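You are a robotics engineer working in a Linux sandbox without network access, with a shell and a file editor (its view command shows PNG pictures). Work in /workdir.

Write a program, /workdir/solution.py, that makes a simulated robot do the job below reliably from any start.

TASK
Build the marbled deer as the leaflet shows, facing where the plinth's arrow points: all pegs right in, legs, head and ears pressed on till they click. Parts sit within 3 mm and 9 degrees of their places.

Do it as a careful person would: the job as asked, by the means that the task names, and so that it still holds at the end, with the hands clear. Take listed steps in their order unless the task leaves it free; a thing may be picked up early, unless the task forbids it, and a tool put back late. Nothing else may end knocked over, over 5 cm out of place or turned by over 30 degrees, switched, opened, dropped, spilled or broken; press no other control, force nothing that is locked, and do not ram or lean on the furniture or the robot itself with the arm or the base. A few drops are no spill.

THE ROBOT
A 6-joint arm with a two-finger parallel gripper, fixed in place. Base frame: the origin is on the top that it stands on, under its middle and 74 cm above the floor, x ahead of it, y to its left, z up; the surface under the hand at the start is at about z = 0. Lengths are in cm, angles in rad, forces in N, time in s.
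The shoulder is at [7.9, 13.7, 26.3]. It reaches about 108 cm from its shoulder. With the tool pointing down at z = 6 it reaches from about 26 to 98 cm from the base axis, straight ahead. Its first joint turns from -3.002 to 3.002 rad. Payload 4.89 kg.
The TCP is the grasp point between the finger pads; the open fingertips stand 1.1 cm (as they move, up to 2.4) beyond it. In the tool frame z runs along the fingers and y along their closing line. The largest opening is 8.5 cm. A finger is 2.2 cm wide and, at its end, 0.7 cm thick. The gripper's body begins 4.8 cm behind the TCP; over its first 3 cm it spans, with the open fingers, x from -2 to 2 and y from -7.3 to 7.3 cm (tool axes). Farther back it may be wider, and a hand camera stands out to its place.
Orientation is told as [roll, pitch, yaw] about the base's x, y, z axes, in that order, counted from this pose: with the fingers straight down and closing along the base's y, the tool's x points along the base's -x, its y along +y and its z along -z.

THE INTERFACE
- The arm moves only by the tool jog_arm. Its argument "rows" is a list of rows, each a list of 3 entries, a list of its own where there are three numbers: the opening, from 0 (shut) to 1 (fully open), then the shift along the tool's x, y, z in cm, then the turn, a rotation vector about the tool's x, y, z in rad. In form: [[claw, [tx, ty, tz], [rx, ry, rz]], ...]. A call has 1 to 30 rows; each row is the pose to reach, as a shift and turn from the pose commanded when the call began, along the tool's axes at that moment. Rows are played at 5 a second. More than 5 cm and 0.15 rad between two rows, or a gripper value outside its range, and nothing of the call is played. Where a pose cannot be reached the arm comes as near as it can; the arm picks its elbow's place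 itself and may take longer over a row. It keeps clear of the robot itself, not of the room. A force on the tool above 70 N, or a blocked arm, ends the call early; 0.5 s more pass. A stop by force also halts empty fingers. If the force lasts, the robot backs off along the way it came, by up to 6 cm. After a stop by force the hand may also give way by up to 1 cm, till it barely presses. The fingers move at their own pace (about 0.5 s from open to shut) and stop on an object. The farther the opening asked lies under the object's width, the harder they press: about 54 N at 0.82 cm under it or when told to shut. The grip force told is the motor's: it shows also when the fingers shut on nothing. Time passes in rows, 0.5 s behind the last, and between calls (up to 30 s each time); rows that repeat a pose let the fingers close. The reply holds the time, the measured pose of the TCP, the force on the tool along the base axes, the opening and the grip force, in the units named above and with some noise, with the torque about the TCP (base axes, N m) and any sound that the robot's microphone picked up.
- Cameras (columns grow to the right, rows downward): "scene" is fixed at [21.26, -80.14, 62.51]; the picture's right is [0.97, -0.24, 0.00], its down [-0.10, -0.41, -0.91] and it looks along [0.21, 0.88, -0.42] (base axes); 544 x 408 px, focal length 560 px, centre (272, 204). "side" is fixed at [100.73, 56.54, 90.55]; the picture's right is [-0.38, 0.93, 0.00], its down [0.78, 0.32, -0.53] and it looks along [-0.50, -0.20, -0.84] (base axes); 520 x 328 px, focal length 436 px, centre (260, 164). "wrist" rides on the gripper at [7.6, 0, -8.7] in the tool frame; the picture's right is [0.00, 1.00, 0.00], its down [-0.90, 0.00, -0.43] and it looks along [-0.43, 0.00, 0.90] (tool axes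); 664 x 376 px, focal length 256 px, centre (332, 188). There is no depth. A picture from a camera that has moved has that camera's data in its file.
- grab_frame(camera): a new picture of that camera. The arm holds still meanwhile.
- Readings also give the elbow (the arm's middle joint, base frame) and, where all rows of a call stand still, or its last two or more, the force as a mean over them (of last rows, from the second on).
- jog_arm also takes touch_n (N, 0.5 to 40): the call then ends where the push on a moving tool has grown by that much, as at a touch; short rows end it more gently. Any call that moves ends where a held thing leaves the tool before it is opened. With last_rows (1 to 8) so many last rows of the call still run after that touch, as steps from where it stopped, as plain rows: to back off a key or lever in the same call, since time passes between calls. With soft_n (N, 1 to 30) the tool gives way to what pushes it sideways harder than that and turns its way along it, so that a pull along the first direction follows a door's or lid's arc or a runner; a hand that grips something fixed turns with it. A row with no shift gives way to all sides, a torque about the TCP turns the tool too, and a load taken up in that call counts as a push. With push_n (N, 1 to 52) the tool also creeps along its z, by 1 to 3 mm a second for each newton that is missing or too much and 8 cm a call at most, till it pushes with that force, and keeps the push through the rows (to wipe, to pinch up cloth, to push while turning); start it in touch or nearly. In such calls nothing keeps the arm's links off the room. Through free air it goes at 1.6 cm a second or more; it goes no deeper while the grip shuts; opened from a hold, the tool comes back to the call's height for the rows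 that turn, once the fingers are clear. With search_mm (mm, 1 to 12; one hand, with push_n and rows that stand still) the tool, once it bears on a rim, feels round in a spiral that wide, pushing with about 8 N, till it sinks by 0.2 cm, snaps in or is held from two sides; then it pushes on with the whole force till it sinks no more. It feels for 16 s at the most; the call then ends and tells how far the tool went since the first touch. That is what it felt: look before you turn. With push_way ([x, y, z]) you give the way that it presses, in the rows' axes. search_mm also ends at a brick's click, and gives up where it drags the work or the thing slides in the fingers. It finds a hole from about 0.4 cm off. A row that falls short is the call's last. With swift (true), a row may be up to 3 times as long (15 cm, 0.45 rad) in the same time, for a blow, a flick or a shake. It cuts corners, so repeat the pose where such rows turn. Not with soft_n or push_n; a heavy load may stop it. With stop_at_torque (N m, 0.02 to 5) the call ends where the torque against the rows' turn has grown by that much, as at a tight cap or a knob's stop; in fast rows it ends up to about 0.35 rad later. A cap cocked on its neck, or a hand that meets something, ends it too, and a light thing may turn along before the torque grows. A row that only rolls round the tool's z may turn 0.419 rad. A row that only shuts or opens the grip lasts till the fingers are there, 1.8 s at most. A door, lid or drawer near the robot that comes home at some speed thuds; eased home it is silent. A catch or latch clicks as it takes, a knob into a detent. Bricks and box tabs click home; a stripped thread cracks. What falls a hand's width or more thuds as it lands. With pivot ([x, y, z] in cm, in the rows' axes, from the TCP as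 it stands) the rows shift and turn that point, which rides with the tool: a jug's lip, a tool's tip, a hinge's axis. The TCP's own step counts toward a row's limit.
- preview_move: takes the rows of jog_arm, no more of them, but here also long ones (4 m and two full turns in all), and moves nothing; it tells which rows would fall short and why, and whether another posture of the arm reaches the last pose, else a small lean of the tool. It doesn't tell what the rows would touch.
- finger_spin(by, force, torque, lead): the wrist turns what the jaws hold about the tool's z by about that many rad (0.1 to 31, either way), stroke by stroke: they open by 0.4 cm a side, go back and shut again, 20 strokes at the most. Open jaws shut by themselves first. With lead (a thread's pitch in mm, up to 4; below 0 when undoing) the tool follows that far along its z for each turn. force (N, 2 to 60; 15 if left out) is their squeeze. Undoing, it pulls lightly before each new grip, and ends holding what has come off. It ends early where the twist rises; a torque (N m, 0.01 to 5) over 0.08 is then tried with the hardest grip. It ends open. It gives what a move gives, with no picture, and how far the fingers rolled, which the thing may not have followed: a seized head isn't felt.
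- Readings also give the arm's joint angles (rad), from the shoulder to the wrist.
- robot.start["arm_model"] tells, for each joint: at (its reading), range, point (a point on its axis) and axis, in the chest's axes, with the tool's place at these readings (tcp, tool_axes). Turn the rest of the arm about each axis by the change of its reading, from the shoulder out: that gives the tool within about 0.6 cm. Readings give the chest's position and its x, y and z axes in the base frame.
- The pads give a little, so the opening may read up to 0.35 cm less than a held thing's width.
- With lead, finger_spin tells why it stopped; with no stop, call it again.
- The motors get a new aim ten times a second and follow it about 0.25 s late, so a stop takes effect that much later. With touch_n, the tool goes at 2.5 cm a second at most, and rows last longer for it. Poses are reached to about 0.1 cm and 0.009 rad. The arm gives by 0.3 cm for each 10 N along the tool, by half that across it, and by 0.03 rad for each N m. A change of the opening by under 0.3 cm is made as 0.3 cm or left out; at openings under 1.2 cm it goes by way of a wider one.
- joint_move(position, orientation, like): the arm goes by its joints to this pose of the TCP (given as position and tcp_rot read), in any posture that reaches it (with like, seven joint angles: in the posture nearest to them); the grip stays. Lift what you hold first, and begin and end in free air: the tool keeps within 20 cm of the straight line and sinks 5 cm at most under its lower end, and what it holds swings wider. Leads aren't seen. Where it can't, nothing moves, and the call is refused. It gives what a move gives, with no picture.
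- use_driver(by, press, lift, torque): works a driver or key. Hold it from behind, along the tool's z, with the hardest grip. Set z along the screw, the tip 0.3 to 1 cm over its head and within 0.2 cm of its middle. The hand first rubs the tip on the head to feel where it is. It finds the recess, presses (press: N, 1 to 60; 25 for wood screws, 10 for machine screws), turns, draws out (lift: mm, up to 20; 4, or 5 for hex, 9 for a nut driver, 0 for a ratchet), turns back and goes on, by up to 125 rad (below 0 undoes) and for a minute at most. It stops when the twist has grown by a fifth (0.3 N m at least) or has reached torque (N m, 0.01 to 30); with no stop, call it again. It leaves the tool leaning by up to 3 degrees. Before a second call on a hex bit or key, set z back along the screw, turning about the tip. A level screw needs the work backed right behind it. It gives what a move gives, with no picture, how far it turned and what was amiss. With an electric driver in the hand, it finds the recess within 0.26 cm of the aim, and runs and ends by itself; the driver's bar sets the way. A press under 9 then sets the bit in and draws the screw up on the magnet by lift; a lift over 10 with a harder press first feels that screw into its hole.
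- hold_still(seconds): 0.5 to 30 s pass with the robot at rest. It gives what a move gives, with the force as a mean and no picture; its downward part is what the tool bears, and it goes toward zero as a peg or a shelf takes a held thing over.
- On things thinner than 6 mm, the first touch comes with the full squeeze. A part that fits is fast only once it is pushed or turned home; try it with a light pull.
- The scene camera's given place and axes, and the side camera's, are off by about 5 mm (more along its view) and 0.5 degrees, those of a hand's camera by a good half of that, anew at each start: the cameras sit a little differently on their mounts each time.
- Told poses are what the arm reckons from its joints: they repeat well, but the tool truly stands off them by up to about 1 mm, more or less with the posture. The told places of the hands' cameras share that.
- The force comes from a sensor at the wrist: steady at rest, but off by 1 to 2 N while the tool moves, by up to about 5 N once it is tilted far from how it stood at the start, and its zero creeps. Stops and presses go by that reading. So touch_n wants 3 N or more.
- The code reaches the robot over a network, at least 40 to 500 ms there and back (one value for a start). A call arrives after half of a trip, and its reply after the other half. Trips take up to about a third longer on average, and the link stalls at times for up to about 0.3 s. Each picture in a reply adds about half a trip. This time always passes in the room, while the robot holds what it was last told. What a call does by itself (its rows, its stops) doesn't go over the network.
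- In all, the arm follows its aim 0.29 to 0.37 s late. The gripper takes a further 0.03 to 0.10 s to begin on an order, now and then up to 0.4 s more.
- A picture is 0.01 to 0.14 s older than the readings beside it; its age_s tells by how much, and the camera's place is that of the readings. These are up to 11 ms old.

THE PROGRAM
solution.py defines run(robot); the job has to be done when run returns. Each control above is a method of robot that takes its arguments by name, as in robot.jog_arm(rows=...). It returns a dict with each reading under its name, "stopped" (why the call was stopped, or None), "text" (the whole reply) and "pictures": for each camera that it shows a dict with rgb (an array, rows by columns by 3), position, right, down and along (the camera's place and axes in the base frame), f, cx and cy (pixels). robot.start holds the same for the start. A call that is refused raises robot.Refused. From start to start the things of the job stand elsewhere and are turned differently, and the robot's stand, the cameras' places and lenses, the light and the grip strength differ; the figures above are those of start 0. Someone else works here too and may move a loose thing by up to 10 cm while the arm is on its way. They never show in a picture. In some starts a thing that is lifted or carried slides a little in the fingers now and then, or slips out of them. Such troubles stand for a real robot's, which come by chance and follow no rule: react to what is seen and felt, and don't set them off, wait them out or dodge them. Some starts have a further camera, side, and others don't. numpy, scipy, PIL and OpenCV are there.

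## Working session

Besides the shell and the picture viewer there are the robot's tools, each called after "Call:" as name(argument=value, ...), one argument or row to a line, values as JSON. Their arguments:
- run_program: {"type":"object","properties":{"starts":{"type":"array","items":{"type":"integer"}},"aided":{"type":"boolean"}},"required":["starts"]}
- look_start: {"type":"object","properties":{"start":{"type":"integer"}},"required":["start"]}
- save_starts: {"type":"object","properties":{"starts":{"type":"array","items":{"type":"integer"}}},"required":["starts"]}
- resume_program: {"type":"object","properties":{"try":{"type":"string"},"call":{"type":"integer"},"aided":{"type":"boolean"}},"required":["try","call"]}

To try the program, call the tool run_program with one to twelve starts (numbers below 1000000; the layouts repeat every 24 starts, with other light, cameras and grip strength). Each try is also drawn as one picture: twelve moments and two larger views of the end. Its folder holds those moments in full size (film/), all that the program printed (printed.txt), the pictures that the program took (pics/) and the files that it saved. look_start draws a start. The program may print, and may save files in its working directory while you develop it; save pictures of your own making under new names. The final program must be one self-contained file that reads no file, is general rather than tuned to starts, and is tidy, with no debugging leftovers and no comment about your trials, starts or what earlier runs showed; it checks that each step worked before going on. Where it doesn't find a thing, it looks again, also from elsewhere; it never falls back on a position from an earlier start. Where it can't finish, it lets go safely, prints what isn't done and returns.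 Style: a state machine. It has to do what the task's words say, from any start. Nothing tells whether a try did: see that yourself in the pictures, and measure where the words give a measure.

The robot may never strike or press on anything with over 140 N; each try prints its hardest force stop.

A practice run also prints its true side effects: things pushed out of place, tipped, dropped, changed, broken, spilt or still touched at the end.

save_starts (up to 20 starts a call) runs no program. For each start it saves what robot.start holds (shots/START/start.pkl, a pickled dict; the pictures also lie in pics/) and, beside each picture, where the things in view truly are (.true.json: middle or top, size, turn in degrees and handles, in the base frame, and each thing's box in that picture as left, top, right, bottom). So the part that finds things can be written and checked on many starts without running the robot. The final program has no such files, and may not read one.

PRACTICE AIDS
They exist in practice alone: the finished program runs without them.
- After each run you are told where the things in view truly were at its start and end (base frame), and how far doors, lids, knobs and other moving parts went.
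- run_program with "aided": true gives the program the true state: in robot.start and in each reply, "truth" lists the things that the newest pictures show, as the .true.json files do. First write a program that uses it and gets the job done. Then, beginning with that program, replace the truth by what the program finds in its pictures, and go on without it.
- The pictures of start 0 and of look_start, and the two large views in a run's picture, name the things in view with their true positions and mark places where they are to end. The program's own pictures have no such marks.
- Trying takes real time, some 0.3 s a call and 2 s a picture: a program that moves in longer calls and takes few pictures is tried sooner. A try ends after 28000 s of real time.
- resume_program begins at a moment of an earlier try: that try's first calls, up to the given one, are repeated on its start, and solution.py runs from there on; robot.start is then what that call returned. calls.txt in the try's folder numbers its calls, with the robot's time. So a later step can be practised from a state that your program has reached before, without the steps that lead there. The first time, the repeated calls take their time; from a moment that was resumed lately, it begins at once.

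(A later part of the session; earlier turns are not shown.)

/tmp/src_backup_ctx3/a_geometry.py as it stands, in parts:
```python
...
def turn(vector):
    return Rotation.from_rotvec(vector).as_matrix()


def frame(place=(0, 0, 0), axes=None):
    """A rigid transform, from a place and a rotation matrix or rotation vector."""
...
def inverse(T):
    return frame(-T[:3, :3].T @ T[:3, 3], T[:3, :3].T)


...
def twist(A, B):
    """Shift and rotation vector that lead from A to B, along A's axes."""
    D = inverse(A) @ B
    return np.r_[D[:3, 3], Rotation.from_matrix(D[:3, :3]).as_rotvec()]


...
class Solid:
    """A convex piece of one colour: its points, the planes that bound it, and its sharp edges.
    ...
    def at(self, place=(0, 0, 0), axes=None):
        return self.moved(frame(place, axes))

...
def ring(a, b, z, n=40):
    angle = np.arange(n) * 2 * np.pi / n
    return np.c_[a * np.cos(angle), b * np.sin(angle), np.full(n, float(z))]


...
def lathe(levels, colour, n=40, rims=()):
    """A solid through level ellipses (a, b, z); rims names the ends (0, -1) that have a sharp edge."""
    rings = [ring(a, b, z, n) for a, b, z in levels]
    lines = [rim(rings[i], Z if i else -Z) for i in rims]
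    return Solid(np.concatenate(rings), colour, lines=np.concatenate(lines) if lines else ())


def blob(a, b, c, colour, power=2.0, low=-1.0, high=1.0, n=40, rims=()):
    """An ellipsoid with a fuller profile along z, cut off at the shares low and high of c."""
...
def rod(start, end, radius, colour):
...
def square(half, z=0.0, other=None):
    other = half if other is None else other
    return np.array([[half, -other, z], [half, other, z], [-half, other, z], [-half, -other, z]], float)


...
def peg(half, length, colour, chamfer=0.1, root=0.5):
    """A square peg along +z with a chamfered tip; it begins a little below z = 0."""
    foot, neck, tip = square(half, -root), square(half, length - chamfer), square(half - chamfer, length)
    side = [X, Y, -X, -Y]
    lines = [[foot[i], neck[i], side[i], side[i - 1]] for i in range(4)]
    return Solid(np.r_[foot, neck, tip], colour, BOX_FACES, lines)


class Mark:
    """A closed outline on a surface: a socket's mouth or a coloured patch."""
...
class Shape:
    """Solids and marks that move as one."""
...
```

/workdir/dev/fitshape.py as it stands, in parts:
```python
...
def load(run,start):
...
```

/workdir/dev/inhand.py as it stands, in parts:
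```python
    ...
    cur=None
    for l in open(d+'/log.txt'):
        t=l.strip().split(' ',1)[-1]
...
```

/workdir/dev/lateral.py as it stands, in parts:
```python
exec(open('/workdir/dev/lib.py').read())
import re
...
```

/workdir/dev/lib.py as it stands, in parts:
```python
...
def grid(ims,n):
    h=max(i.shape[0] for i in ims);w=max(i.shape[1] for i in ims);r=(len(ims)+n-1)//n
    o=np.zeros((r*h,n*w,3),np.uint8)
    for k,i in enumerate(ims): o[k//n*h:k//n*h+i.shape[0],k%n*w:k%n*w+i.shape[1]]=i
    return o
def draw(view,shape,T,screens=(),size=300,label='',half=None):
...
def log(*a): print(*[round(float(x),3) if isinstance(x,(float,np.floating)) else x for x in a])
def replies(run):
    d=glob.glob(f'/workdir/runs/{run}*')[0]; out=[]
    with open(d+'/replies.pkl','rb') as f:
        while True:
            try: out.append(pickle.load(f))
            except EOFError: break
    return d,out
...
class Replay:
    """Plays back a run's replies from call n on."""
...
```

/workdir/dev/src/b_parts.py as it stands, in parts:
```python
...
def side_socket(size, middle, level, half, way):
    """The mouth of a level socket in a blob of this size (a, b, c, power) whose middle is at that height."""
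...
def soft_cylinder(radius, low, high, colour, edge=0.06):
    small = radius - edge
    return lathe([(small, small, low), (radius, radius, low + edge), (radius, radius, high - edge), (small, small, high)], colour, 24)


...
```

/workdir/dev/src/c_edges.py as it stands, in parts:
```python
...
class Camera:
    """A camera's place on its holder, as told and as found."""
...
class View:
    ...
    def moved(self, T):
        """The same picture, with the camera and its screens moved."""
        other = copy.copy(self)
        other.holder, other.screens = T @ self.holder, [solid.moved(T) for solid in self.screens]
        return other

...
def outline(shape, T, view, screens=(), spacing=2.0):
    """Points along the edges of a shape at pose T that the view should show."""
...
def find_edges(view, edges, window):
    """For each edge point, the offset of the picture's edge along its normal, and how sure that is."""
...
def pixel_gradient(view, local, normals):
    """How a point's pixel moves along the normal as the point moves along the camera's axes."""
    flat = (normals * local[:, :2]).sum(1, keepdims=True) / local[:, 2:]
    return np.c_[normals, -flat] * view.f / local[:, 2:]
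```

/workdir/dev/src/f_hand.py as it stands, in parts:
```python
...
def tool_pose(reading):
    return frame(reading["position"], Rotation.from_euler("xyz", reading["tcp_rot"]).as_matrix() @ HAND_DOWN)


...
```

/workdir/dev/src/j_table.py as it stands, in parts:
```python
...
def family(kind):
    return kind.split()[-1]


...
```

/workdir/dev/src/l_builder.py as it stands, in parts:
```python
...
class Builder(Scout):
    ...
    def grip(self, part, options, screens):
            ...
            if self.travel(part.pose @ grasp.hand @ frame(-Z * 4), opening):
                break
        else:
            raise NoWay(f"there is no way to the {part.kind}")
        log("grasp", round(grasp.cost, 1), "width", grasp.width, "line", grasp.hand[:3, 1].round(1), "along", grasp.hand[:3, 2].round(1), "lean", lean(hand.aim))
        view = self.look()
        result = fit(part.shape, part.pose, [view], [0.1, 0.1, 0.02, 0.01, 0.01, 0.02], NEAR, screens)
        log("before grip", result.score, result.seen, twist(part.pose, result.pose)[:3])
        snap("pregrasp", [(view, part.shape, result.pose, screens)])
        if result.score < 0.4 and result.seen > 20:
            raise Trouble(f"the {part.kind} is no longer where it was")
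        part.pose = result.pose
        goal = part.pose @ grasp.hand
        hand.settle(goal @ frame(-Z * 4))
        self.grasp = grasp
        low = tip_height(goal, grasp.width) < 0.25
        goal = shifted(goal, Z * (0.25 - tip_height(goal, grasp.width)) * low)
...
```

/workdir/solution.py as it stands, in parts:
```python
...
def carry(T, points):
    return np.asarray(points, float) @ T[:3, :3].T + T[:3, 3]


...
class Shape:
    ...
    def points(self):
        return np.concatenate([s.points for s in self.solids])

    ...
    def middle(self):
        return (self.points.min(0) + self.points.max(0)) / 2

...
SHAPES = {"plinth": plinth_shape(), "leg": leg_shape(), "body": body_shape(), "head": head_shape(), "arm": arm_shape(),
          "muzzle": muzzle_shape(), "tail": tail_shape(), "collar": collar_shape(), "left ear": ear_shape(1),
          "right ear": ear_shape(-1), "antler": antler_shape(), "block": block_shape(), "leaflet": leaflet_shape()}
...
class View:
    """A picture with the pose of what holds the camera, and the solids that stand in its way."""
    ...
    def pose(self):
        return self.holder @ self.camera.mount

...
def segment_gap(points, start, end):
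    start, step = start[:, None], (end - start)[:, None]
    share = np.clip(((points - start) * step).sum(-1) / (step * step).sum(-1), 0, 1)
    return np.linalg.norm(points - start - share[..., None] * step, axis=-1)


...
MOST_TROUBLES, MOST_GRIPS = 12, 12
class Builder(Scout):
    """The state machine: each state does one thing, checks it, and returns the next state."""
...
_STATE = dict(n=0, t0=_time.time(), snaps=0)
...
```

```bash
cd /workdir; cat dev/fitshape.py; cat dev/src/a_geometry.py | sed -n 60,204p
```

```text
from lib import *
exec(open('/workdir/dev/shapes0.py').read())
R0=np.diag([-1.,1,-1])
def tool_of(r): return frame(r['position'],Rotation.from_euler('xyz',r['tcp_rot']).as_matrix()@R0)
def cam_of(p):
    U,_,V=np.linalg.svd(np.c_[p['right'],p['down'],p['along']]); return frame(p['position'],U@V)
def src_points(shape,src):
    out=np.zeros((len(src),3)); k,o,i,j=src[:,:4].astype(int).T; t=src[:,4:]
    for kk,oo in set(zip(k,o)):
        m=(k==kk)&(o==oo)
        if kk==1: L=shape.solids[oo].lines[i[m]]; a,b=L[:,0],L[:,1]
        else: P=(shape.solids[oo] if kk==0 else shape.marks[-1-oo]).points; a,b=P[i[m]],P[j[m]]
        out[m]=a+(b-a)*t[m]
    return out
FIX=dict(plinth={'az'},ear={'hand'},pads={'w'})
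def defaults(f): return {k:v.default for k,v in inspect.signature(f).parameters.items()}
class Obj: pass
def load(run,start):
    d=pickle.load(open(f'/workdir/shots/{start}/start.pkl','rb')); given=inverse(tool_of(d))@cam_of(d['pictures']['wrist']); cam=Camera(given.copy())
    objs=[]
    for k,t in enumerate(pickle.load(open(f'/workdir/runs/{run}/truth.pkl','rb'))):
        if ' ' not in t['name']: continue
        n=t['name'].split()[1]; fs=sorted(glob.glob(f'/workdir/runs/{run}/{n}_{k}_*.pkl'))
        if n=='block': fs=sorted(glob.glob(f'/workdir/runs/{run}/antler_*0[0-3].pkl')+glob.glob(f'/workdir/runs/{run}/ear_1?_0[0-2].pkl')+glob.glob(f'/workdir/runs/{run}/pads?.pkl')+glob.glob(f'/workdir/runs/{run}/over?.pkl'))
        if not fs: continue
        o=Obj(); o.kind=n; o.t=t; o.views=[]; o.extra={}; o.cam=cam; o.run=run
        for f in fs:
            p=pickle.load(open(f,'rb'))['pictures']['wrist']; H=cam_of(p)@inverse(given)
            o.views.append(View(p,H,cam,[s.moved(H) for s in fingers(8.5)]))
        objs.append(o)
    for f in sorted(glob.glob(f'/workdir/runs/{run}/pads?.pkl'))[:5]+[None]:
        q=pickle.load(open(f,'rb')) if f else d; w=(q['r'] if f else q)['width']
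        o=Obj(); o.kind='pads'; o.t=dict(tilt=9,centre=0*Z,yaw=0); o.extra={'w':w}; o.cam=cam; o.run=f or start; o.T=np.eye(4)
        o.views=[View(q['pictures']['wrist'],np.eye(4),cam,[])]; objs.append(o)
    return objs,cam
def shape_of(o,P): return globals()[o.kind](**{**P[o.kind],**o.extra})
def solve(objs,P,window,free=True,viewsig=.02):
    cams=list({id(o.cam):o.cam for o in objs}.values()); kinds=sorted({o.kind for o in objs}); ix={}; n=0
    for c in cams: ix[id(c)]=n; n+=6
    for o in objs: ix[id(o)]=n; n+=6
    names={k:[a for a in P[k] if a not in FIX.get(k,())] if free else [] for k in kinds}
    for k in kinds: ix[k]=n; n+=len(names[k])
    H=np.zeros((n,n)); g=np.zeros(n); placed={id(o):shape_of(o,P).moved(o.T) for o in objs}
    for o in objs:
        sh=shape_of(o,P); scr=[s for q in objs if q is not o and q.run==o.run for s in placed[id(q)].solids]; o.scr=scr
        var=[shape_of(o,{o.kind:{**P[o.kind],a:P[o.kind][a]+1e-3}}) for a in names[o.kind]]; res=[];ws=[]
        for v in o.views:
            e=outline(sh,o.T,v,scr); off,w=find_edges(v,e,window)
            if len(off)<10: continue
            C=inverse(v.pose)@o.T; L=carry(C,e.points); G=pixel_gradient(v,L,e.normals); Go=G@C[:3,:3]
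            base=src_points(sh,e.source)
            J=np.c_[-G,-np.cross(L,G),Go,np.cross(e.points,Go),np.array([((src_points(s,e.source)-base)*Go).sum(1)/1e-3 for s in var]).reshape(len(var),len(off)).T]
            ww=w/(1+(off/(.45*window))**2)**2/.5**2; res.append(off);ws.append(w)
            idx=np.r_[ix[id(o.cam)]+np.arange(6),ix[id(o)]+np.arange(6),ix[o.kind]+np.arange(len(var))].astype(int)
            A=J.T@(J*ww[:,None]); b=J.T@(ww*off)
            K=np.linalg.inv(A[:3,:3]+np.eye(3)/viewsig**2); b=b-A[:,:3]@K@b[:3]; A=A-A[:,:3]@K@A[:3]
            H[np.ix_(idx,idx)]+=A; g[idx]+=b
        res=np.concatenate(res);ws=np.concatenate(ws); o.stat=(np.median(abs(res[ws>.3])),((abs(res)<.7)&(ws>.15)).mean())
        i=ix[id(o)]; H[i:i+6,i:i+6]+=np.eye(6)*(1e9 if o.kind=='pads' else 4)
        if o.t['tilt']==0 and o.kind!='antler':
            up=o.T[2,:3]; r=np.r_[-.07-o.T[2,3],up[1],-up[0]]; W=np.array([1/.01**2,1/.004**2,1/.004**2])
            H[[i+2,i+3,i+4],[i+2,i+3,i+4]]+=W; g[i+2:i+5]+=W*np.r_[r[0],-up[1],up[0]]
    for k in kinds:
        D=defaults(globals()[k])
        for j,a in enumerate(names[k]):
            w=1/(.6 if a in('p','tp','hp') else .25)**2; H[ix[k]+j,ix[k]+j]+=w*3; g[ix[k]+j]+=w*(D[a]-P[k][a])
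    x=np.linalg.solve(H+np.eye(n)*1,g)
    for c in cams: i=ix[id(c)]; c.mount=c.mount@frame(x[i:i+3],x[i+3:i+6])
    for o in objs: i=ix[id(o)]; o.T=o.T@frame(x[i:i+3],x[i+3:i+6])
    for k in kinds:
        for j,a in enumerate(names[k]): P[k][a]+=x[ix[k]+j]
def init(objs,P):
    for o in objs:
        if o.kind=='pads': continue
        t=o.t; yaw=turn(Z*np.radians(t['yaw'])); cands=[]
        if t['tilt']<20: opts=[({'hand':h} if o.kind=='ear' else {},yaw) for h in ((1,-1) if o.kind=='ear' else (1,))]
        elif o.kind=='ear': opts=[({'hand':h},yaw@turn(Z*a*np.pi/2)@turn(X*np.radians(t['tilt']))) for h in(1,-1) for a in range(4)]
        else: opts=[({},yaw@turn(Z*a*np.pi/2)@turn(Y*s*np.radians(t['tilt']))) for s in(1,-1) for a in range(4)]
        for ex,R in opts:
            o.extra=ex; sh=shape_of(o,P); mid=sh.middle-([0,0,.6] if o.kind=='antler' else 0*Z); T=frame(t['centre']-R@mid,R); sc=0
            for v in o.views[:5]:
                e=outline(sh,T,v); off,w=find_edges(v,e,4); sc+=(w*np.exp(-off**2/18)*(likeness(v.sample(e.pixels-4*e.normals),'blue')>.5 if o.kind in('ear','leg') else 1)).sum()
            cands.append((sc,ex,T))
        _,o.extra,o.T=max(cands,key=lambda c:c[0])
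KINDS='plinth leg body head arm muzzle tail collar ear antler block pads'.split()
if __name__=='__main__':
    P={k:defaults(globals()[k]) for k in KINDS}; objs=[]; cams=[]
    for run,s in [a.split(':') for a in sys.argv[1:]]:
        ob,cam=load(run,int(s)); g=cam.mount.copy(); init(ob,P)
        for w in(8,6,4,3): solve([o for o in ob if o.kind in('plinth','collar','arm','pads')],P,w,False)
        objs+=ob; cams.append((cam,g))
    for w in(6,4,3,3): solve(objs,P,w,False)
    for w in(4,4,3,3,2,2,2,1.5,1.5,1,1,1): solve(objs,P,w)
    for cam,g in cams: print('mount',cam.mount[:3,3],twist(g,cam.mount))
    for k in KINDS: print(k,', '.join(f'{a}={v:.3f}' for a,v in P[k].items()),np.ptp(globals()[k](**P[k]).points,axis=0))
    for o in objs:
        sh=shape_of(o,P); o.kind=='pads' or print(o.kind,o.extra,len(o.views),np.array(o.stat),carry(o.T,sh.middle)-o.t['centre'],Rotation.from_matrix(o.T[:3,:3]).as_euler('xyz',True),o.t['yaw'])
    pickle.dump((objs,P),open('/workdir/dev/objs.pkl','wb'))
    pickle.dump(P,open('/workdir/dev/params.pkl','wb'))
    for k in KINDS:
        ims=[draw(v,shape_of(o,P),o.T,o.scr,260) for o in objs if o.kind==k for v in o.views]
        ims=[ims[i] for i in np.unique(np.linspace(0,len(ims)-1,6).astype(int))]
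        cv2.imwrite(f'/workdir/pics/fit_{k}.png',grid(ims,6))

BOX_FACES = np.r_[np.eye(3), -np.eye(3)]
ROUND_FACES = directions(7, 16)


class Solid:
    """A convex piece of one colour: its points, the planes that bound it, and its sharp edges.

    A line is (start, end, normal, normal) and shows where both its faces look at the camera.
    """

    def __init__(self, points, colour, faces=ROUND_FACES, lines=()):
        self.points, self.colour, self.faces = np.asarray(points, float), colour, faces
        self.lines = np.asarray(lines, float).reshape(-1, 4, 3)
        self.offsets = (self.points @ faces.T).max(0)
        self.middle = (self.points.min(0) + self.points.max(0)) / 2
        self.radius = np.linalg.norm(self.points - self.middle, axis=1).max()

    def at(self, place=(0, 0, 0), axes=None):
        return self.moved(frame(place, axes))

    def moved(self, T):
        other = copy.copy(self)
        R = T[:3, :3]
        other.points, other.middle, other.faces = carry(T, self.points), carry(T, self.middle), self.faces @ R.T
        other.offsets = self.offsets + other.faces @ T[:3, 3]
        other.lines = self.lines @ R.T
        other.lines[:, :2] += T[:3, 3]
        return other

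    def gap(self, points):
        """How far the points lie outside at least."""
        return (points @ self.faces.T - self.offsets).max(-1)

    def entry(self, eye, rays, grow=0.0):
        """Where the lines eye + t * ray enter the solid (inf where they miss it)."""
        t = np.full(len(rays), np.inf)
        to = self.middle - eye
        along = rays @ to
        near = to @ to - np.maximum(along, 0) ** 2 / (rays ** 2).sum(1) < (self.radius + 2 * grow) ** 2
        if near.any():
            rate = rays[near] @ self.faces.T
            rate[np.abs(rate) < 1e-9] = 1e-9
            meet = (self.offsets + grow - self.faces @ eye) / rate
            first = np.where(rate < 0, meet, -np.inf).max(1)
            last = np.where(rate > 0, meet, np.inf).min(1)
            t[near] = np.where((first < last) & (last > 0), first, np.inf)
        return t


def ring(a, b, z, n=40):
    angle = np.arange(n) * 2 * np.pi / n
    return np.c_[a * np.cos(angle), b * np.sin(angle), np.full(n, float(z))]


def rim(points, normal):
    """The lines round a flat face of a rounded solid; the points run anticlockwise seen from +z."""
    ahead = np.roll(points, -1, 0)
    out = unit(np.cross(ahead - points, Z))
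    return np.stack([points, ahead, out, np.broadcast_to(normal, out.shape)], 1)


def lathe(levels, colour, n=40, rims=()):
    """A solid through level ellipses (a, b, z); rims names the ends (0, -1) that have a sharp edge."""
    rings = [ring(a, b, z, n) for a, b, z in levels]
    lines = [rim(rings[i], Z if i else -Z) for i in rims]
    return Solid(np.concatenate(rings), colour, lines=np.concatenate(lines) if lines else ())


def blob(a, b, c, colour, power=2.0, low=-1.0, high=1.0, n=40, rims=()):
    """An ellipsoid with a fuller profile along z, cut off at the shares low and high of c."""
    ends = np.arcsin(np.sign([low, high]) * np.minimum(np.abs([low, high]), 1) ** (power / 2))
    angle = np.linspace(*ends, n // 2 + 1)
    level = np.sign(angle) * np.abs(np.sin(angle)) ** (2 / power)
    width = np.abs(np.cos(angle)) ** (2 / power)
    return lathe(np.c_[a * width, b * width, c * level], colour, n, rims)


def rod(start, end, radius, colour):
    ball = directions(9, 16) * radius
    z = unit(np.subtract(end, start))
    x = unit(np.cross(Y if abs(z[1]) < 0.9 else X, z))
    length = np.linalg.norm(np.subtract(end, start))
    points = np.r_[ball[ball[:, 2] < 1e-6], ball[ball[:, 2] > -1e-6] + length * Z]
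    return Solid(points, colour).at(start, np.c_[x, np.cross(z, x), z])


def square(half, z=0.0, other=None):
    other = half if other is None else other
    return np.array([[half, -other, z], [half, other, z], [-half, other, z], [-half, -other, z]], float)


def box(low, high, colour):
    corners = np.array(np.meshgrid(*zip(low, high))).reshape(3, -1).T
    return Solid(corners, colour, BOX_FACES)


def peg(half, length, colour, chamfer=0.1, root=0.5):
    """A square peg along +z with a chamfered tip; it begins a little below z = 0."""
    foot, neck, tip = square(half, -root), square(half, length - chamfer), square(half - chamfer, length)
    side = [X, Y, -X, -Y]
    lines = [[foot[i], neck[i], side[i], side[i - 1]] for i in range(4)]
    return Solid(np.r_[foot, neck, tip], colour, BOX_FACES, lines)


class Mark:
    """A closed outline on a surface: a socket's mouth or a coloured patch."""

    def __init__(self, points, normal, colour):
        self.points, self.normal, self.colour = np.asarray(points, float), unit(normal), colour

    def moved(self, T):
        return Mark(carry(T, self.points), T[:3, :3] @ self.normal, self.colour)


class Shape:
    """Solids and marks that move as one."""

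    def __init__(self, solids=(), marks=()):
        self.solids, self.marks = list(solids), list(marks)

    def __add__(self, other):
        return Shape(self.solids + other.solids, self.marks + other.marks)

    def moved(self, T):
        return Shape([s.moved(T) for s in self.solids], [m.moved(T) for m in self.marks])

    @cached_property
    def points(self):
        return np.concatenate([s.points for s in self.solids])

    @cached_property
    def middle(self):
        return (self.points.min(0) + self.points.max(0)) / 2

    @cached_property
    def radius(self):
        return np.linalg.norm(self.points - self.middle, axis=1).max()


def first_hit(solids, eye, rays, grow=0.0):
    t = np.full(len(rays), np.inf)
    for solid in solids:
        t = np.minimum(t, solid.entry(eye, rays, grow))
    return t
```

```bash
cd /workdir; cat > dev/collect.py <<'E'
"""collect.py RUN : replays a run with its own solution.py and stores what snap() was given"""
import sys,pickle,os,cv2,numpy as np,glob
run=sys.argv[1]; d=f'/workdir/runs/{run}'; os.makedirs('/tmp/c_'+run,exist_ok=True); os.chdir('/tmp/c_'+run)
exec(open(d+'/solution.py').read())
R={}
with open(d+'/replies.pkl','rb') as f:
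    while True:
        try: r=pickle.load(f); R[r[0]]=r
        except EOFError: break
def full(n):
    r=dict(R[n][3]); r['pictures']={c:dict(p,rgb=cv2.imdecode(p['rgb'],1)) for c,p in r['pictures'].items()}; return r
class RP:
    start=full(0)
    def __getattr__(s,name):
        def call(**kw):
            _STATE['n']+=1; n=_STATE['n']
            if n not in R or R[n][1]!=name: done(f'diverged at {n}')
            return full(n)
        return call
_init=View.__init__
def init(s,*a,**k): _init(s,*a,**k); s.n=_STATE['n']
View.__init__=init
OUT=[]
def snap(label,items):
    for it in items:
        v,shape,T=it[:3]; kind=[k for k,s in SHAPES.items() if s is shape]
        if kind and v.camera is b.hand.camera:
            eye=v.pose[:3,3]; c=carry(T,shape.middle); scr=[s for s in list(v.screens)+list(it[3] if len(it)>3 else ()) if segment_gap(s.middle[None,None],eye[None],c[None])[0,0]<s.radius+shape.radius+1]
            OUT.append(dict(label=label,at=_STATE['n'],n=v.n,kind=kind[0],T=T,holder=v.holder,screens=[(s.points[:1],s.faces,s.offsets,s.middle,s.radius) for s in scr]))
def keep(*a): pass
def done(why):
    pickle.dump((OUT,b.hand.camera.told,b.hand.camera.mount),open(d+'/snaps.pkl','wb')); print(run,why,len(OUT)); os._exit(0)
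b=Builder(RP()); MOST_TROUBLES=3
b.run(b.survey); done('end')
E
export OMP_NUM_THREADS=1 OPENBLAS_NUM_THREADS=1; (nohup sh -c 'for s in 57 48 71; do python3 -u dev/collect.py 020_start$s; done' > /tmp/c1.log 2>&1 &) ; (nohup sh -c 'for s in 75 69 50; do python3 -u dev/collect.py 020_start$s; done' > /tmp/c2.log 2>&1 &); sleep 5; cat dev/src/h_recognise.py
```

```text
# ---------------------------------------------------------------- recognising parts

MAIN_COLOUR = {kind: shape.solids[0].colour for kind, shape in SHAPES.items()}
LYING = np.array([1.0, 1.0, 0.25, 0.1, 0.1, 0.5])
STANDING = np.array([1.0, 1.0, 0.12, 0.006, 0.006, 0.5])
ANYHOW = np.array([1.0, 1.0, 1.0, 0.4, 0.4, 0.5])


def levelled(down):
    """The least turn that makes this direction point down."""
    axis = np.cross(down, -Z)
    size = np.linalg.norm(axis)
    return turn((axis / size if size > 1e-6 else X) * np.arctan2(size, -down[2]))


def spread_directions(n):
    z = 1 - (2 * np.arange(n) + 1) / n
    angle = np.arange(n) * np.pi * (3 - np.sqrt(5))
    return np.c_[np.sqrt(1 - z * z) * np.cos(angle), np.sqrt(1 - z * z) * np.sin(angle), z]


DOWNS = np.r_[[-Z], spread_directions(1500)]
BETWEEN = np.arccos(np.clip(DOWNS @ DOWNS.T, -1, 1))


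def underside(kind, T):
    """The height of a thing's lowest point."""
    return T[2, 3] + (SHAPES[kind].points @ T[2, :3]).min()


def on_table(kind, R, level=0.0):
    """The pose in which a part so turned rests on the table, with its middle over the origin."""
    shape = SHAPES[kind]
    middle = R @ shape.middle
    return frame((-middle[0], -middle[1], level - (shape.points @ R[2]).min()), R)


@lru_cache(None)
def settling(kind):
    """Which of DOWNS, in a part's axes, point down when it is at rest; and into which of those rests it topples from each."""
    shape = SHAPES[kind]
    bulk = [np.prod(np.ptp(solid.points, axis=0)) for solid in shape.solids]
    height = ((shape.points - np.average([solid.middle for solid in shape.solids], 0, bulk)) @ DOWNS.T).max(0)
    ends = np.where(BETWEEN < 0.16, height, np.inf).argmin(1)
    for _ in range(6):
        ends = ends[ends]
    found = [] if "ear" in kind or kind == "antler" else [0]
    for end in sorted(set(ends), key=lambda end: height[end]):
        found += [end] * all(BETWEEN[end, other] > 0.4 for other in found)
    return found, BETWEEN[np.ix_(ends, found)].argmin(1)


@lru_cache(None)
def resting_poses(kind):
    """The poses in which a part can lie or stand on the table, upright first if it can stand."""
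    return [on_table(kind, levelled(down)) for down in DOWNS[[0] if kind in ("plinth", "block") else settling(kind)[0]]]


def paint(shape, T, view, corner, size, scale=1.0):
    """A picture of the shape's colours (numbered by PAINTS, 0 for none) in a window of the view."""
    image = np.zeros(size[::-1], np.uint8)
    C = inverse(view.pose) @ T
    eye = inverse(C)[:3, 3]
    layers = [(np.linalg.norm(s.middle - eye), s.points[::1 + len(s.points) // 200 * 2], s.colour) for s in shape.solids]
    layers += [(0, m.points, m.colour) for m in shape.marks if unit(eye - m.points.mean(0)) @ m.normal > 0.3]
    for _, points, colour in sorted(layers, key=lambda layer: -layer[0]):
        hull = cv2.convexHull(((view.pixels(carry(C, points)) - corner) * scale * 16).clip(-1e6, 1e6).astype(np.int32))
        cv2.fillConvexPoly(image, hull, PAINTS.index(colour), cv2.LINE_8, 4)
    return image


PAINTS = ["none", "blue", "pink", "teal", "gold", "wood", "white", "black", "hole", "gap"]


def is_support(solid):
    """Whether it is the plinth's disc or a part of the block, on which a part may come to lie."""
    return solid.colour in ("wood", "black") and 6 < solid.radius < 13


def grain(image, faint):
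    """The strength and direction of a picture's edges, as two layers that match where edges run alike."""
    image = cv2.GaussianBlur(image, (0, 0), 0.7).reshape(image.shape[:2] + (-1,))
    dy, dx = np.gradient(image, axis=(0, 1))
    layers = np.dstack([(dx * dx - dy * dy).sum(-1), (2 * dx * dy).sum(-1)])
    return layers / ((dx * dx + dy * dy).sum(-1, keepdims=True) + faint ** 2)


def painted_grain(image):
    return grain(np.dstack([image > 0, image > PAINTS.index("white")]).astype(np.float32), 0.2)


class Patch:
    """A square of a view round a place, with how much each pixel speaks for each paint."""

    def __init__(self, view, place, radius, screens):
        self.view, eye = view, view.pose[:3, 3]
        depth = max((place - eye) @ view.pose[:3, 2], 3.0)
        half = radius * view.f * np.linalg.norm(place - eye) / depth ** 2
        self.scale = min(1.0, 40 / half)
        self.corner = view.project(place) - half
        self.size = (int(2 * half * self.scale) + 1,) * 2
        pixels = self.corner + np.stack(np.meshgrid(*map(np.arange, self.size)), -1) / self.scale
        rgb = view.sample(pixels)
        rays = unit(view.rays(pixels.reshape(-1, 2)))
        hit = first_hit([s for s in screens if not is_support(s)] + view.screens, eye, rays, 0.1).reshape(self.size)
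        self.open = view.inside(pixels) & (hit > np.linalg.norm(place - eye))
        self.free = view.inside(pixels) & np.isinf(hit)
        plain = self.free & (likeness(rgb, "white") > 0.5)
        ground = np.median(rgb[plain].mean(-1)) if plain.sum() > 20 else 1.0
        light = rgb.mean(-1) / ground
        self.like = {colour: likeness(rgb, colour) for colour in PAINTS[1:6]}
        coloured = np.max(list(self.like.values()), 0)
        self.like["white"] = likeness(rgb, "white") * (0.35 + 0.65 * ramp(light, 1.02, 1.22))
        self.like["black"] = ramp(light, 0.75, 0.45) * (1 - coloured)
        self.like["hole"] = ramp(rgb[..., 1] / ground, 0.7, 0.4)
        self.like["gap"] = 1 - self.like["teal"] / 2
        self.votes = np.array([0 * light] + [(self.like[colour] - 0.4) * self.open for colour in PAINTS[1:]], np.float32)
        self.grain = cv2.GaussianBlur(grain((rgb @ CONTRAST / ground).astype(np.float32), 0.025) * self.open[..., None], (0, 0), 0.8)

    def paint(self, shape, T):
        return paint(shape, T, self.view, self.corner, self.size, self.scale)

    def slide(self, shape, T):
        """Slides the shape across the view to where its colours fit best."""
        image = self.paint(shape, T)
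        rows, columns = np.nonzero(image)
        if len(rows) < 6:
            return T
        top, left = max(rows.min() - 2, 0), max(columns.min() - 2, 0)
        image = image[top:rows.max() + 3, left:columns.max() + 3]
        total = sum(cv2.matchTemplate(self.votes[k], (image == k).astype(np.float32), cv2.TM_CCORR) for k in np.unique(image) if k)
        column, row = cv2.minMaxLoc(total + cv2.matchTemplate(self.grain, painted_grain(image), cv2.TM_CCORR))[3]
        middle = carry(T, shape.middle)
        moved = self.view.on_level(self.view.project(middle) + np.array([column - left, row - top]) / self.scale, middle[2])
        return shifted(T, moved - middle)

    def gain(self, shape, T):
        image = self.paint(shape, T)
        lines = painted_grain(image)
        return np.take_along_axis(self.votes, image[None].astype(int), 0).sum() + (self.grain * lines).sum() - 0.25 * (lines ** 2).sum()

    def agreement(self, shape, T):
        """How well the shape's colours are there, and nothing of its main colour is left over round it."""
        image = self.paint(shape, T)
        inside = (image > 0) & self.open
        found = np.take_along_axis(self.votes, image[None].astype(int), 0)[0][inside] + 0.4
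        width = max(3, int(0.25 * np.sqrt((image > 0).sum())))
        grow = [cv2.dilate(image, np.ones((2 * n + 1,) * 2, np.uint8)) > 0 for n in (1, width)]
        left = ramp(self.like[shape.solids[0].colour], 0.4, 1.0)[grow[1] & ~grow[0] & self.free].sum()
        return found.sum(), len(found) + left, inside.sum() / max((image > 0).sum(), 1)


Match = namedtuple("Match", "kind pose score")


def judge(kind, result, patches):
    agreed, area, shown = np.transpose([patch.agreement(SHAPES[kind], result.pose) for patch in patches])
    return Match(kind, result.pose, result.score * np.sqrt(agreed.sum() / max(area.sum(), 1)) * ramp(shown.sum(), 0.2, 0.8))


def refine(kind, T, views, screens, windows=NEAR):
    """Fits a loose thing; one that is about to rest on the table is held to that."""
    shape = SHAPES[kind]
    if abs(underside(kind, T)) > 0.3:
        return fit(shape, T, views, ANYHOW, windows, screens)
    if T[2, 2] > 0.99 and abs(T[2, 3]) < 0.3:
        return fit(shape, T, views, STANDING, windows, screens, prior=frame((T[0, 3], T[1, 3], 0), Z * heading(T[:3, 0])))
    return fit(shape, T, views, LYING, windows, screens)


def best_patches(place, radius, views, screens, count):
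    """Patches round a place from the views that show it best, each from another side."""
    ball = place + 0.4 * radius * np.array([0 * X, X, -X, Y, -Y, Z])
    sights = np.array([place - view.pose[:3, 3] for view in views])
    worth = np.array([view.shows(ball, [s for s in screens if not is_support(s)]).mean() ** 2 for view in views]) / np.linalg.norm(sights, axis=1)
    patches = []
    while len(patches) < count and worth.max() > 0:
        patches.append(Patch(views[worth.argmax()], place, radius, screens))
        worth = worth * ramp(unit(sights) @ unit(sights[worth.argmax()]), 0.995, 0.9)
    return patches


def crossing(eyes, points):
    """The point nearest to the lines from the eyes through the points."""
    across = [np.eye(3) - np.outer(way, way) for way in unit(np.subtract(points, eyes))]
    return np.linalg.solve(sum(across) + 1e-3 * np.eye(3), sum(a @ p for a, p in zip(across, points)) + 1e-3 * points[0])


def tumbled(kind):
    """Poses of a thing that is raised off the table and turned anyhow."""
    return [on_table(kind, levelled(down), 1.0) for down in spread_directions(40)]


def raised(kind):
    return [on_table(kind, np.eye(3), 1.0)] + [shifted(rest, Z * 1.6) for rest in resting_poses(kind)[:3]]


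def guesses(kind, place, patches, rests):
    """Poses of a thing near a place, with how well they fit the patches."""
    shape = SHAPES[kind]
    for rest, angle in itertools.product(rests(kind), np.radians(np.arange(0, 360, 20 if rests is tumbled else 15))):
        T = patches[0].slide(shape, frame(place * [1, 1, 0], Z * angle) @ rest)
        if rests is not resting_poses:
            middles = [carry(other, shape.middle) for other in (T, patches[1].slide(shape, T))]
            T = shifted(T, crossing([patch.view.pose[:3, 3] for patch in patches[:2]], middles) - middles[0])
        if underside(kind, T) > -0.5:
            yield sum(patch.gain(shape, T) for patch in patches) * (1.1 if T[2, 2] > 0.99 else 1), kind, T


def merit(match):
    """A match's score, with a little more for standing upright, as things mostly do."""
    return match.score + 0.05 * (match.pose[2, 2] > 0.99)


def differ(one, other):
    return one.kind != other.kind or apart(one.pose, other.pose)[1] > 0.5


def recognise(kinds, place, views, screens, rests=resting_poses, tries=10, most_views=3, hints=()):
    """The things and poses that best explain what the views show at a place, best first."""
    patches = best_patches(place, max(SHAPES[kind].radius for kind in kinds) + 2.0, views, screens, most_views)
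    if len(patches) < 2:
        return []
    views, chosen = [patch.view for patch in patches], [(hint.kind, hint.pose) for hint in hints]
    for gain, kind, T in sorted((g for kind in kinds for g in guesses(kind, place, patches, rests)), key=lambda guess: -guess[0]):
        alike = [other for name, other in chosen[len(hints):] if name == kind]
        if len(alike) < tries and len(chosen) < 2 * tries and all(apart(T, other)[1] > 0.45 for other in alike):
            chosen.append((kind, T))
    rough = []
    for match in sorted((judge(kind, refine(kind, T, views, screens, (4, 3, 2, 1.5)), patches) for kind, T in chosen), key=merit, reverse=True):
        if len(rough) < 4 and sum(not differ(match, other) for other in rough) < 2:
            rough.append(match)
    return sorted((judge(m.kind, refine(m.kind, m.pose, views, screens, (3,) + FINE), patches) for m in rough), key=merit, reverse=True)
```

```bash
cd /workdir; cat > dev/bundle.py <<'E'
"""bundle.py kinds runs... : refits shapes on the views that collect.py stored"""
exec(open('/workdir/dev/lib.py').read())
import re
exec(open('/workdir/dev/shapes1.py').read())
def src_points(shape,src):
    out=np.zeros((len(src),3)); k,o,i,j=src[:,:4].astype(int).T; t=src[:,4:]
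    for kk,oo in set(zip(k,o)):
        m=(k==kk)&(o==oo)
        if kk==1: L=shape.solids[oo].lines[i[m]]; a,b=L[:,0],L[:,1]
        else: P=(shape.solids[oo] if kk==0 else shape.marks[-1-oo]).points; a,b=P[i[m]],P[j[m]]
        out[m]=a+(b-a)*t[m]
    return out
def screen(t):
    s=object.__new__(Solid); s.points,s.faces,s.offsets,s.middle,s.radius=t; s.lines=np.zeros((0,4,3)); return s
class Obj: pass
def load(run,fams):
    d=f'/workdir/runs/{run}'; OUT,told,mount=pickle.load(open(d+'/snaps.pkl','rb')); rp=Replay(run); cam=Camera(told); cam.mount=mount.copy(); cam.start=mount.copy(); cam.swell=0.
    grips=[int(l[1:l.index(']')]) for l in open(d+'/log.txt') if '] gripped' in l]
    objs=[]; cur=None; last=None
    def view(e,holder=None):
        v=View(rp.full(e['n'])['pictures']['wrist'],e['holder'],cam,[screen(t) for t in e['screens']]); v.rgb=v.rgb.astype(np.float32); v.inhand=False; v.n=e['n']; return v
    for e in OUT:
        if family(e['kind']) not in fams: last=None; continue
        key=(e['label'],e['at'])
        if e['label'] in('inspect','check') and key!=last and not(e['label']=='check' and last and last[0]=='check' and cur.kind==e['kind'] and e['at']-last[1]<8):
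            cur=Obj(); cur.kind=e['kind']; cur.T=e['T']; cur.views=[]; cur.cam=cam; cur.run=run; cur.label=e['label']; cur.at=e['at']; objs.append(cur)
        if e['label'] in('inspect','check'):
            if all(v.n!=e['n'] for v in cur.views): cur.views.append(view(e))
        elif e['label']=='pregrasp' and last and last[0]=='inspect': cur.views.append(view(e))
        elif e['label']=='inhand' and last and last[0]=='pregrasp' and cur.label=='inspect' and e['at']-cur.at<25:
            g=max(n for n in grips if n<e['n']); v=view(e).moved(tool_pose(rp.R[g][3])); v.inhand=True; cur.views.append(v)
        last=key
    return [o for o in objs if len(o.views)>=2],cam
def make(kind,P):
    f=family(kind); return BUILD[f](P[f],**({'side':1 if kind.startswith('left') else -1} if f=='ear' else {}))
def solve(objs,P,window,free=True):
    cams=list({id(o.cam):o.cam for o in objs}.values()); fams=sorted({family(o.kind) for o in objs}); ix={}; n=0
    for c in cams: ix[id(c)]=n; n+=7
    for o in objs: ix[id(o)]=n; n+=6
    names={k:[a for a in P[k] if SIG[k][a]>0] if free else [] for k in fams}
    for k in fams: ix[k]=n; n+=len(names[k])
    H=np.zeros((n,n)); g=np.zeros(n); cache={}
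    for o in objs:
        f=family(o.kind)
        if o.kind not in cache: cache[o.kind]=make(o.kind,P),[make(o.kind,{f:{**P[f],a:P[f][a]+1e-3}}) for a in names[f]]
        sh,var=cache[o.kind]; res=[];ws=[]
        for v in o.views:
            own=getattr(v,'own',np.zeros(6)); piv=carry(o.T,sh.middle); A3=v.holder[:3,:3]
            R=turn(A3@own[3:]); T=frame(piv+A3@own[:3]-R@piv,R)@o.T; v.T=T
            e=outline(sh,T,v); off,w=find_edges(v,e,window)
            if len(off)<10: continue
            sw=np.where(e.crease,0.,1.); off=off-o.cam.swell*sw
            C=inverse(v.pose)@T; L=carry(C,e.points); G=pixel_gradient(v,L,e.normals); Go=G@C[:3,:3]; Gw=Go@T[:3,:3].T
            base=src_points(sh,e.source)
            J=np.c_[-G,-np.cross(L,G),sw,Go,np.cross(e.points,Go),np.array([((src_points(s,e.source)-base)*Go).sum(1)/1e-3 for s in var]).reshape(len(var),len(off)).T,Gw@A3,np.cross(carry(T,e.points)-piv,Gw)@A3]
            ww=w/(1+(off/(.3+.4*window))**2)**2/1.; res.append(off);ws.append(w)
            idx=np.r_[ix[id(o.cam)]+np.arange(7),ix[id(o)]+np.arange(6),ix[f]+np.arange(len(var))].astype(int)
            A=J.T@(J*ww[:,None]); b=J.T@(ww*off); sig=np.array([.03,.1,.03,.04,.012,.06]) if v.inhand else np.array([.015]*3+[1e-4]*3)
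            A[-6:,-6:]+=np.diag(1/sig**2); b[-6:]-=own/sig**2; K=np.linalg.inv(A[-6:,-6:]); v.back=(idx,K,A[-6:,:-6],b[-6:],own)
            H[np.ix_(idx,idx)]+=A[:-6,:-6]-A[:-6,-6:]@K@A[-6:,:-6]; g[idx]+=b[:-6]-A[:-6,-6:]@K@b[-6:]
        res=np.concatenate(res);ws=np.concatenate(ws); o.stat=((abs(res)<.7)&(ws>.15)).mean()
        i=ix[id(o)]; H[i:i+6,i:i+6]+=np.eye(6)*4
        if o.T[2,2]>.997 and abs(o.T[2,3])<.3 and o.label=='inspect':
            up=o.T[2,:3]; W=np.array([1/.1**2,1/.004**2,1/.004**2]); H[[i+2,i+3,i+4],[i+2,i+3,i+4]]+=W; g[i+2:i+5]+=W*np.r_[-.04-o.T[2,3],-up[1],up[0]]
    for c in cams:
        i=ix[id(c)]; W=1/np.array([.03,.03,.04,.001,.001,.001,.1])**2; H[i:i+7,i:i+7]+=np.diag(W); g[i:i+7]+=W*np.r_[twist(c.mount,c.start),-c.swell]
    for k in fams:
        for j,a in enumerate(names[k]): w=1/SIG[k][a]**2; H[ix[k]+j,ix[k]+j]+=w*2; g[ix[k]+j]+=w*(P0[k][a]-P[k][a])
    x=np.linalg.solve(H+np.eye(n),g)
    for c in cams: i=ix[id(c)]; c.mount=c.mount@frame(x[i:i+3],x[i+3:i+6]); c.swell+=x[i+6]
    for o in objs:
        i=ix[id(o)]; o.T=o.T@frame(x[i:i+3],x[i+3:i+6])
        for v in o.views:
            if hasattr(v,'back'): idx,K,M,b,own=v.back; v.own=own+K@(b-M@x[idx]); del v.back
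    for k in fams:
        for j,a in enumerate(names[k]): P[k][a]+=x[ix[k]+j]
if __name__=='__main__':
    fams=sys.argv[1].split(','); objs=[]; cams=[]; P={k:dict(v) for k,v in P0.items()}
    for run in sys.argv[2:]:
        ob,cam=load(run,fams); objs+=ob; cams.append(cam)
    for w in(2,1.5,1): solve(objs,P,w,False)
    objs=[o for o in objs if o.stat>.55]
    before={k:np.mean([o.stat for o in objs if family(o.kind)==k]) for k in fams}
    for w in(2,2,1.5,1.5,1,1,1,1,1): solve(objs,P,w)
    for c in cams: print('mount',twist(c.start,c.mount),round(c.swell,2))
    for k in fams:
        mine=[o for o in objs if family(o.kind)==k]
        print(k,len(mine),sum(len(o.views) for o in mine),f'{before[k]:.3f} -> {np.mean([o.stat for o in mine]):.3f}\n  ',', '.join(f'{a}={v:.3f}({v-P0[k][a]:+.2f})' for a,v in P[k].items() if SIG[k][a]))
        own=np.array([v.own for o in mine for v in o.views if v.inhand and hasattr(v,'own')])
        if len(own): print('   in hand',own.mean(0),own.std(0))
        vs=[(o,v) for o in mine for v in o.views]; vs=[vs[i] for i in np.unique(np.linspace(0,len(vs)-1,10).astype(int))]
        cv2.imwrite(f'/tmp/fit_{k}.png',grid([draw(v,make(o.kind,P),v.T,(),280) for o,v in vs],5))
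    pickle.dump(P,open('/workdir/dev/params1.pkl','wb'))
E
cat > dev/shapes1.py <<'E'
P0,SIG,BUILD={},{},{}
def shape(name,**params):
    P0[name]={k:(v[0] if isinstance(v,tuple) else v) for k,v in params.items()}; SIG[name]={k:(v[1] if isinstance(v,tuple) else .1) for k,v in params.items()}
    def deco(f): BUILD[name]=lambda P,**kw:f(types.SimpleNamespace(**P),**kw)
    return deco
def sblob(a,b,c,colour,power,low=-1.,high=1.,n=40,rims=(),e=2.,taper=0.):
    s=blob(a,b,c,colour,power,low,high,n,rims); p=s.points.copy(); r=np.hypot(p[:,0]/a,p[:,1]/b)+1e-9
    k=r/((np.abs(p[:,0]/a)**e+np.abs(p[:,1]/b)**e)**(1/e)+1e-9)*(1+taper*p[:,2]/c); p[:,:2]*=k[:,None]
    return Solid(p,colour,lines=s.lines)
@shape('muzzle',a=1.796,b=1.11,c=1.356,p=(2.87,.5),low=-.86,z=1.165,y=0.,e=(2.,.3),taper=(0,.05),half=(.455,.02),L=1.63,pz=1.17,na=.634,nb=.372,nc=.441,ny=-1.012,nz=1.567,np_=(2.,.4))
def _(P): return Shape([sblob(P.a,P.b,P.c,"white",P.p,P.low,e=P.e,taper=P.taper).at((0,P.y,P.z)),peg(P.half,P.L,"white").at((0,1.0,P.pz),-X*np.pi/2),blob(P.na,P.nb,P.nc,"black",P.np_,n=24).at((0,P.ny,P.nz))])
@shape('tail',a=1.104,b=1.259,c=1.16,p=(2.465,.5),low=-.673,z=.781,y=0.,e=(2.,.3),taper=(0,.05),half=(.455,.02),L=1.64,pz=.973)
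def _(P): return Shape([sblob(P.a,P.b,P.c,"white",P.p,P.low,e=P.e,taper=P.taper).at((0,P.y,P.z)),peg(P.half,P.L,"white").at((0,-1.1,P.pz),X*np.pi/2)])
@shape('arm',a=1.15,b=1.293,c=2.47,p=(2.97,.5),z=2.783,e=(2.,.3),taper=(0,.05),half=(.455,.02),L=1.556,pz=3.973,ha=.885,hb=1.05,hc=.776,hp=(3.13,.5),hlow=-.856,hz=.664)
def _(P): return Shape([sblob(P.a,P.b,P.c,"blue",P.p,e=P.e,taper=P.taper).at((0,0,P.z)),peg(P.half,P.L,"white").at((-1.1,0,P.pz),-Y*np.pi/2),blob(P.ha,P.hb,P.hc,"black",P.hp,P.hlow,n=24).at((0,0,P.hz))])
@shape('leg',a=1.806,b=2.013,c=2.8,p=(4.24,.6),low=-.739,high=.822,z=(2.07,0),e=(2.,.3),taper=(0,.05),r=(.5,.03),top=5.76,ta=.76,tb=1.,tc=.7,tp=(4.7,.8),tlow=-.92,tx=.68,ty=-1.96,tz=.645,hole=(.464,.03))
def _(P):
    shin=sblob(P.a,P.b,P.c,"blue",P.p,P.low,P.high,rims=(0,-1),e=P.e,taper=P.taper).at((0,0,P.z)); pin=lathe([(P.r,P.r,4.3),(P.r,P.r,P.top-.1),(P.r-.1,P.r-.1,P.top)],"white",20)
    return Shape([shin,pin]+[blob(P.ta,P.tb,P.tc,"black",P.tp,P.tlow,n=24).at((s*P.tx,P.ty,P.tz)) for s in(-1,1)],[Mark(square(P.hole,P.z+P.c*P.low),-Z,"hole")])
@shape('ear',a=1.055,b=.61,c=1.99,p=(2.,.4),e=(2.,.3),taper=(0,.05),lx=1.195,ly=0.,lz=1.715,ang=(.73,.05),half=(.356,.02),L=1.13,r=.653,top=.68,edge=.06,wa=.6,wb=.22,wc=1.35,wy=-.45,wz=.12,ma=.537,mc=1.28,my=-.515,mz=.25)
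def _(P,side):
    leaf=frame((side*P.lx,P.ly,P.lz),side*P.ang*Y); patch=ring(P.ma,P.mc,0,16)
    return Shape([sblob(P.a,P.b,P.c,"blue",P.p,e=P.e,taper=P.taper).moved(leaf),peg(P.half,P.L,"white",root=0).at(axes=X*np.pi),soft_cylinder(P.r,0,P.top,"blue",P.edge),blob(P.wa,P.wb,P.wc,"white",n=24).at((0,P.wy,P.wz)).moved(leaf)],
                 [Mark(np.c_[patch[:,0],np.full(16,P.my),patch[:,1]+P.mz],-Y,"white").moved(leaf)])
@shape('antler',r0=(.482,.03),z1=2.97,r1=(.492,.03),x2=1.217,z2=5.64,x3=.05,z3=3.368,x4=2.018,z4=4.126,r2=(.409,.03),x5=.643,z5=4.02,x6=-.283,z6=5.642,r3=(.412,.03),half=(.356,.02),L=1.2,r=.68,top=.5,edge=.06,low=(0.,0))
def _(P):
    rods=[((0,.55),(0,P.z1),P.r0),((0,P.z1),(P.x2,P.z2),P.r1),((P.x3,P.z3),(P.x4,P.z4),P.r2),((P.x5,P.z5),(P.x6,P.z6),P.r3)]
    solids=[rod((a[0],0,a[1]),(b[0],0,b[1]),r,"gold") for a,b,r in rods]
    return Shape([solids[0],peg(P.half,P.L,"gold",root=0).at(axes=X*np.pi),soft_cylinder(P.r,P.low,P.top,"gold",P.edge)]+solids[1:])
@shape('head',a=4.505,b=2.9,c=3.52,p=(2.77,.3),mid=3.16,low=-.898,e=(2.,.2),taper=(0,.05),sz=2.4,sh=(.46,.03),br=.835,x1=3.2,z1=6.515,x2=1.25,z2=6.77,edge=.08,hole=(.364,.03),ea=.38,eb=.295,ec=.487,ex=1.88,ey=-2.523,ez=4.28)
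def _(P):
    size=(P.a,P.b,P.c,P.p); solids=[sblob(*size[:3],"pink",P.p,P.low,n=48,e=P.e,taper=P.taper).at((0,0,P.mid))]; marks=[side_socket(size,P.mid,P.sz,P.sh,-Y)]
    for s in(-1,1):
        for x,z in((P.x1,P.z1),(P.x2,P.z2)): solids.append(soft_cylinder(P.br,z-1.8,z,"pink",P.edge).at((s*x,0,0))); marks.append(Mark(square(P.hole,z)+s*x*X,Z,"hole"))
        solids.append(blob(P.ea,P.eb,P.ec,"black",n=16).at((s*P.ex,P.ey,P.ez)))
    return Shape(solids,marks)
@shape('body',a=4.11,b=2.81,c=4.,p=(2.756,.3),mid=2.88,low=-.72,e=(2.,.2),taper=(0,.05),tz=2.19,az=4.29,sh=(.46,.03),half=(.605,.03),L=2.55,ba=1.51,bc=1.243,bz=2.91)
def _(P):
    size=(P.a,P.b,P.c,P.p); belly=ring(P.ba,P.bc,0,16); belly=np.c_[belly[:,0],-P.b*np.sqrt(1-(belly[:,0]/P.a)**2-np.abs(belly[:,1]/P.c)**P.p),belly[:,1]+P.bz]
    return Shape([sblob(*size[:3],"pink",P.p,P.low,n=48,e=P.e,taper=P.taper).at((0,0,P.mid)),peg(P.half,P.L,"white").at((0,0,6.6))],
                 [side_socket(size,P.mid,P.tz,P.sh,Y)]+[side_socket(size,P.mid,P.az,P.sh,w) for w in(X,-X)]+[Mark(belly,-Y,"white")])
E
sleep 240; cat /tmp/c1.log /tmp/c2.log
```

```text
right ear: the part slipped out of the fingers
left antler: the antler can't be made out in the fingers
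muzzle: the deer is not as it should be
muzzle: the deer is not as it should be
muzzle: the deer is not as it should be
Not done: muzzle
<function run at 0x7f2a61fde980> end 180
right arm: the part slipped out of the fingers
right arm: the part slipped out of the fingers
head: the head is no longer where it was
right ear: the right ear can't be made out where it was
right ear: the fingers met something on their way round the right ear
right ear: the fingers met something on their way round the right ear
Not done: right ear, left antler, right antler, muzzle
<function run at 0x7ffbb1b12980> end 128
```

```bash
cd /workdir; sleep 200; ls runs/020_*/snaps.pkl; grep -c . /tmp/c1.log /tmp/c2.log; grep "end\|diverged" /tmp/c?.log
```

```text
runs/020_start48/snaps.pkl
runs/020_start57/snaps.pkl
runs/020_start75/snaps.pkl
/tmp/c1.log:13
/tmp/c2.log:10
/tmp/c1.log:<function run at 0x7f2a61fde980> end 180
/tmp/c1.log:<function run at 0x7f9b4a4ea980> end 104
/tmp/c2.log:<function run at 0x7ffbb1b12980> end 128
```

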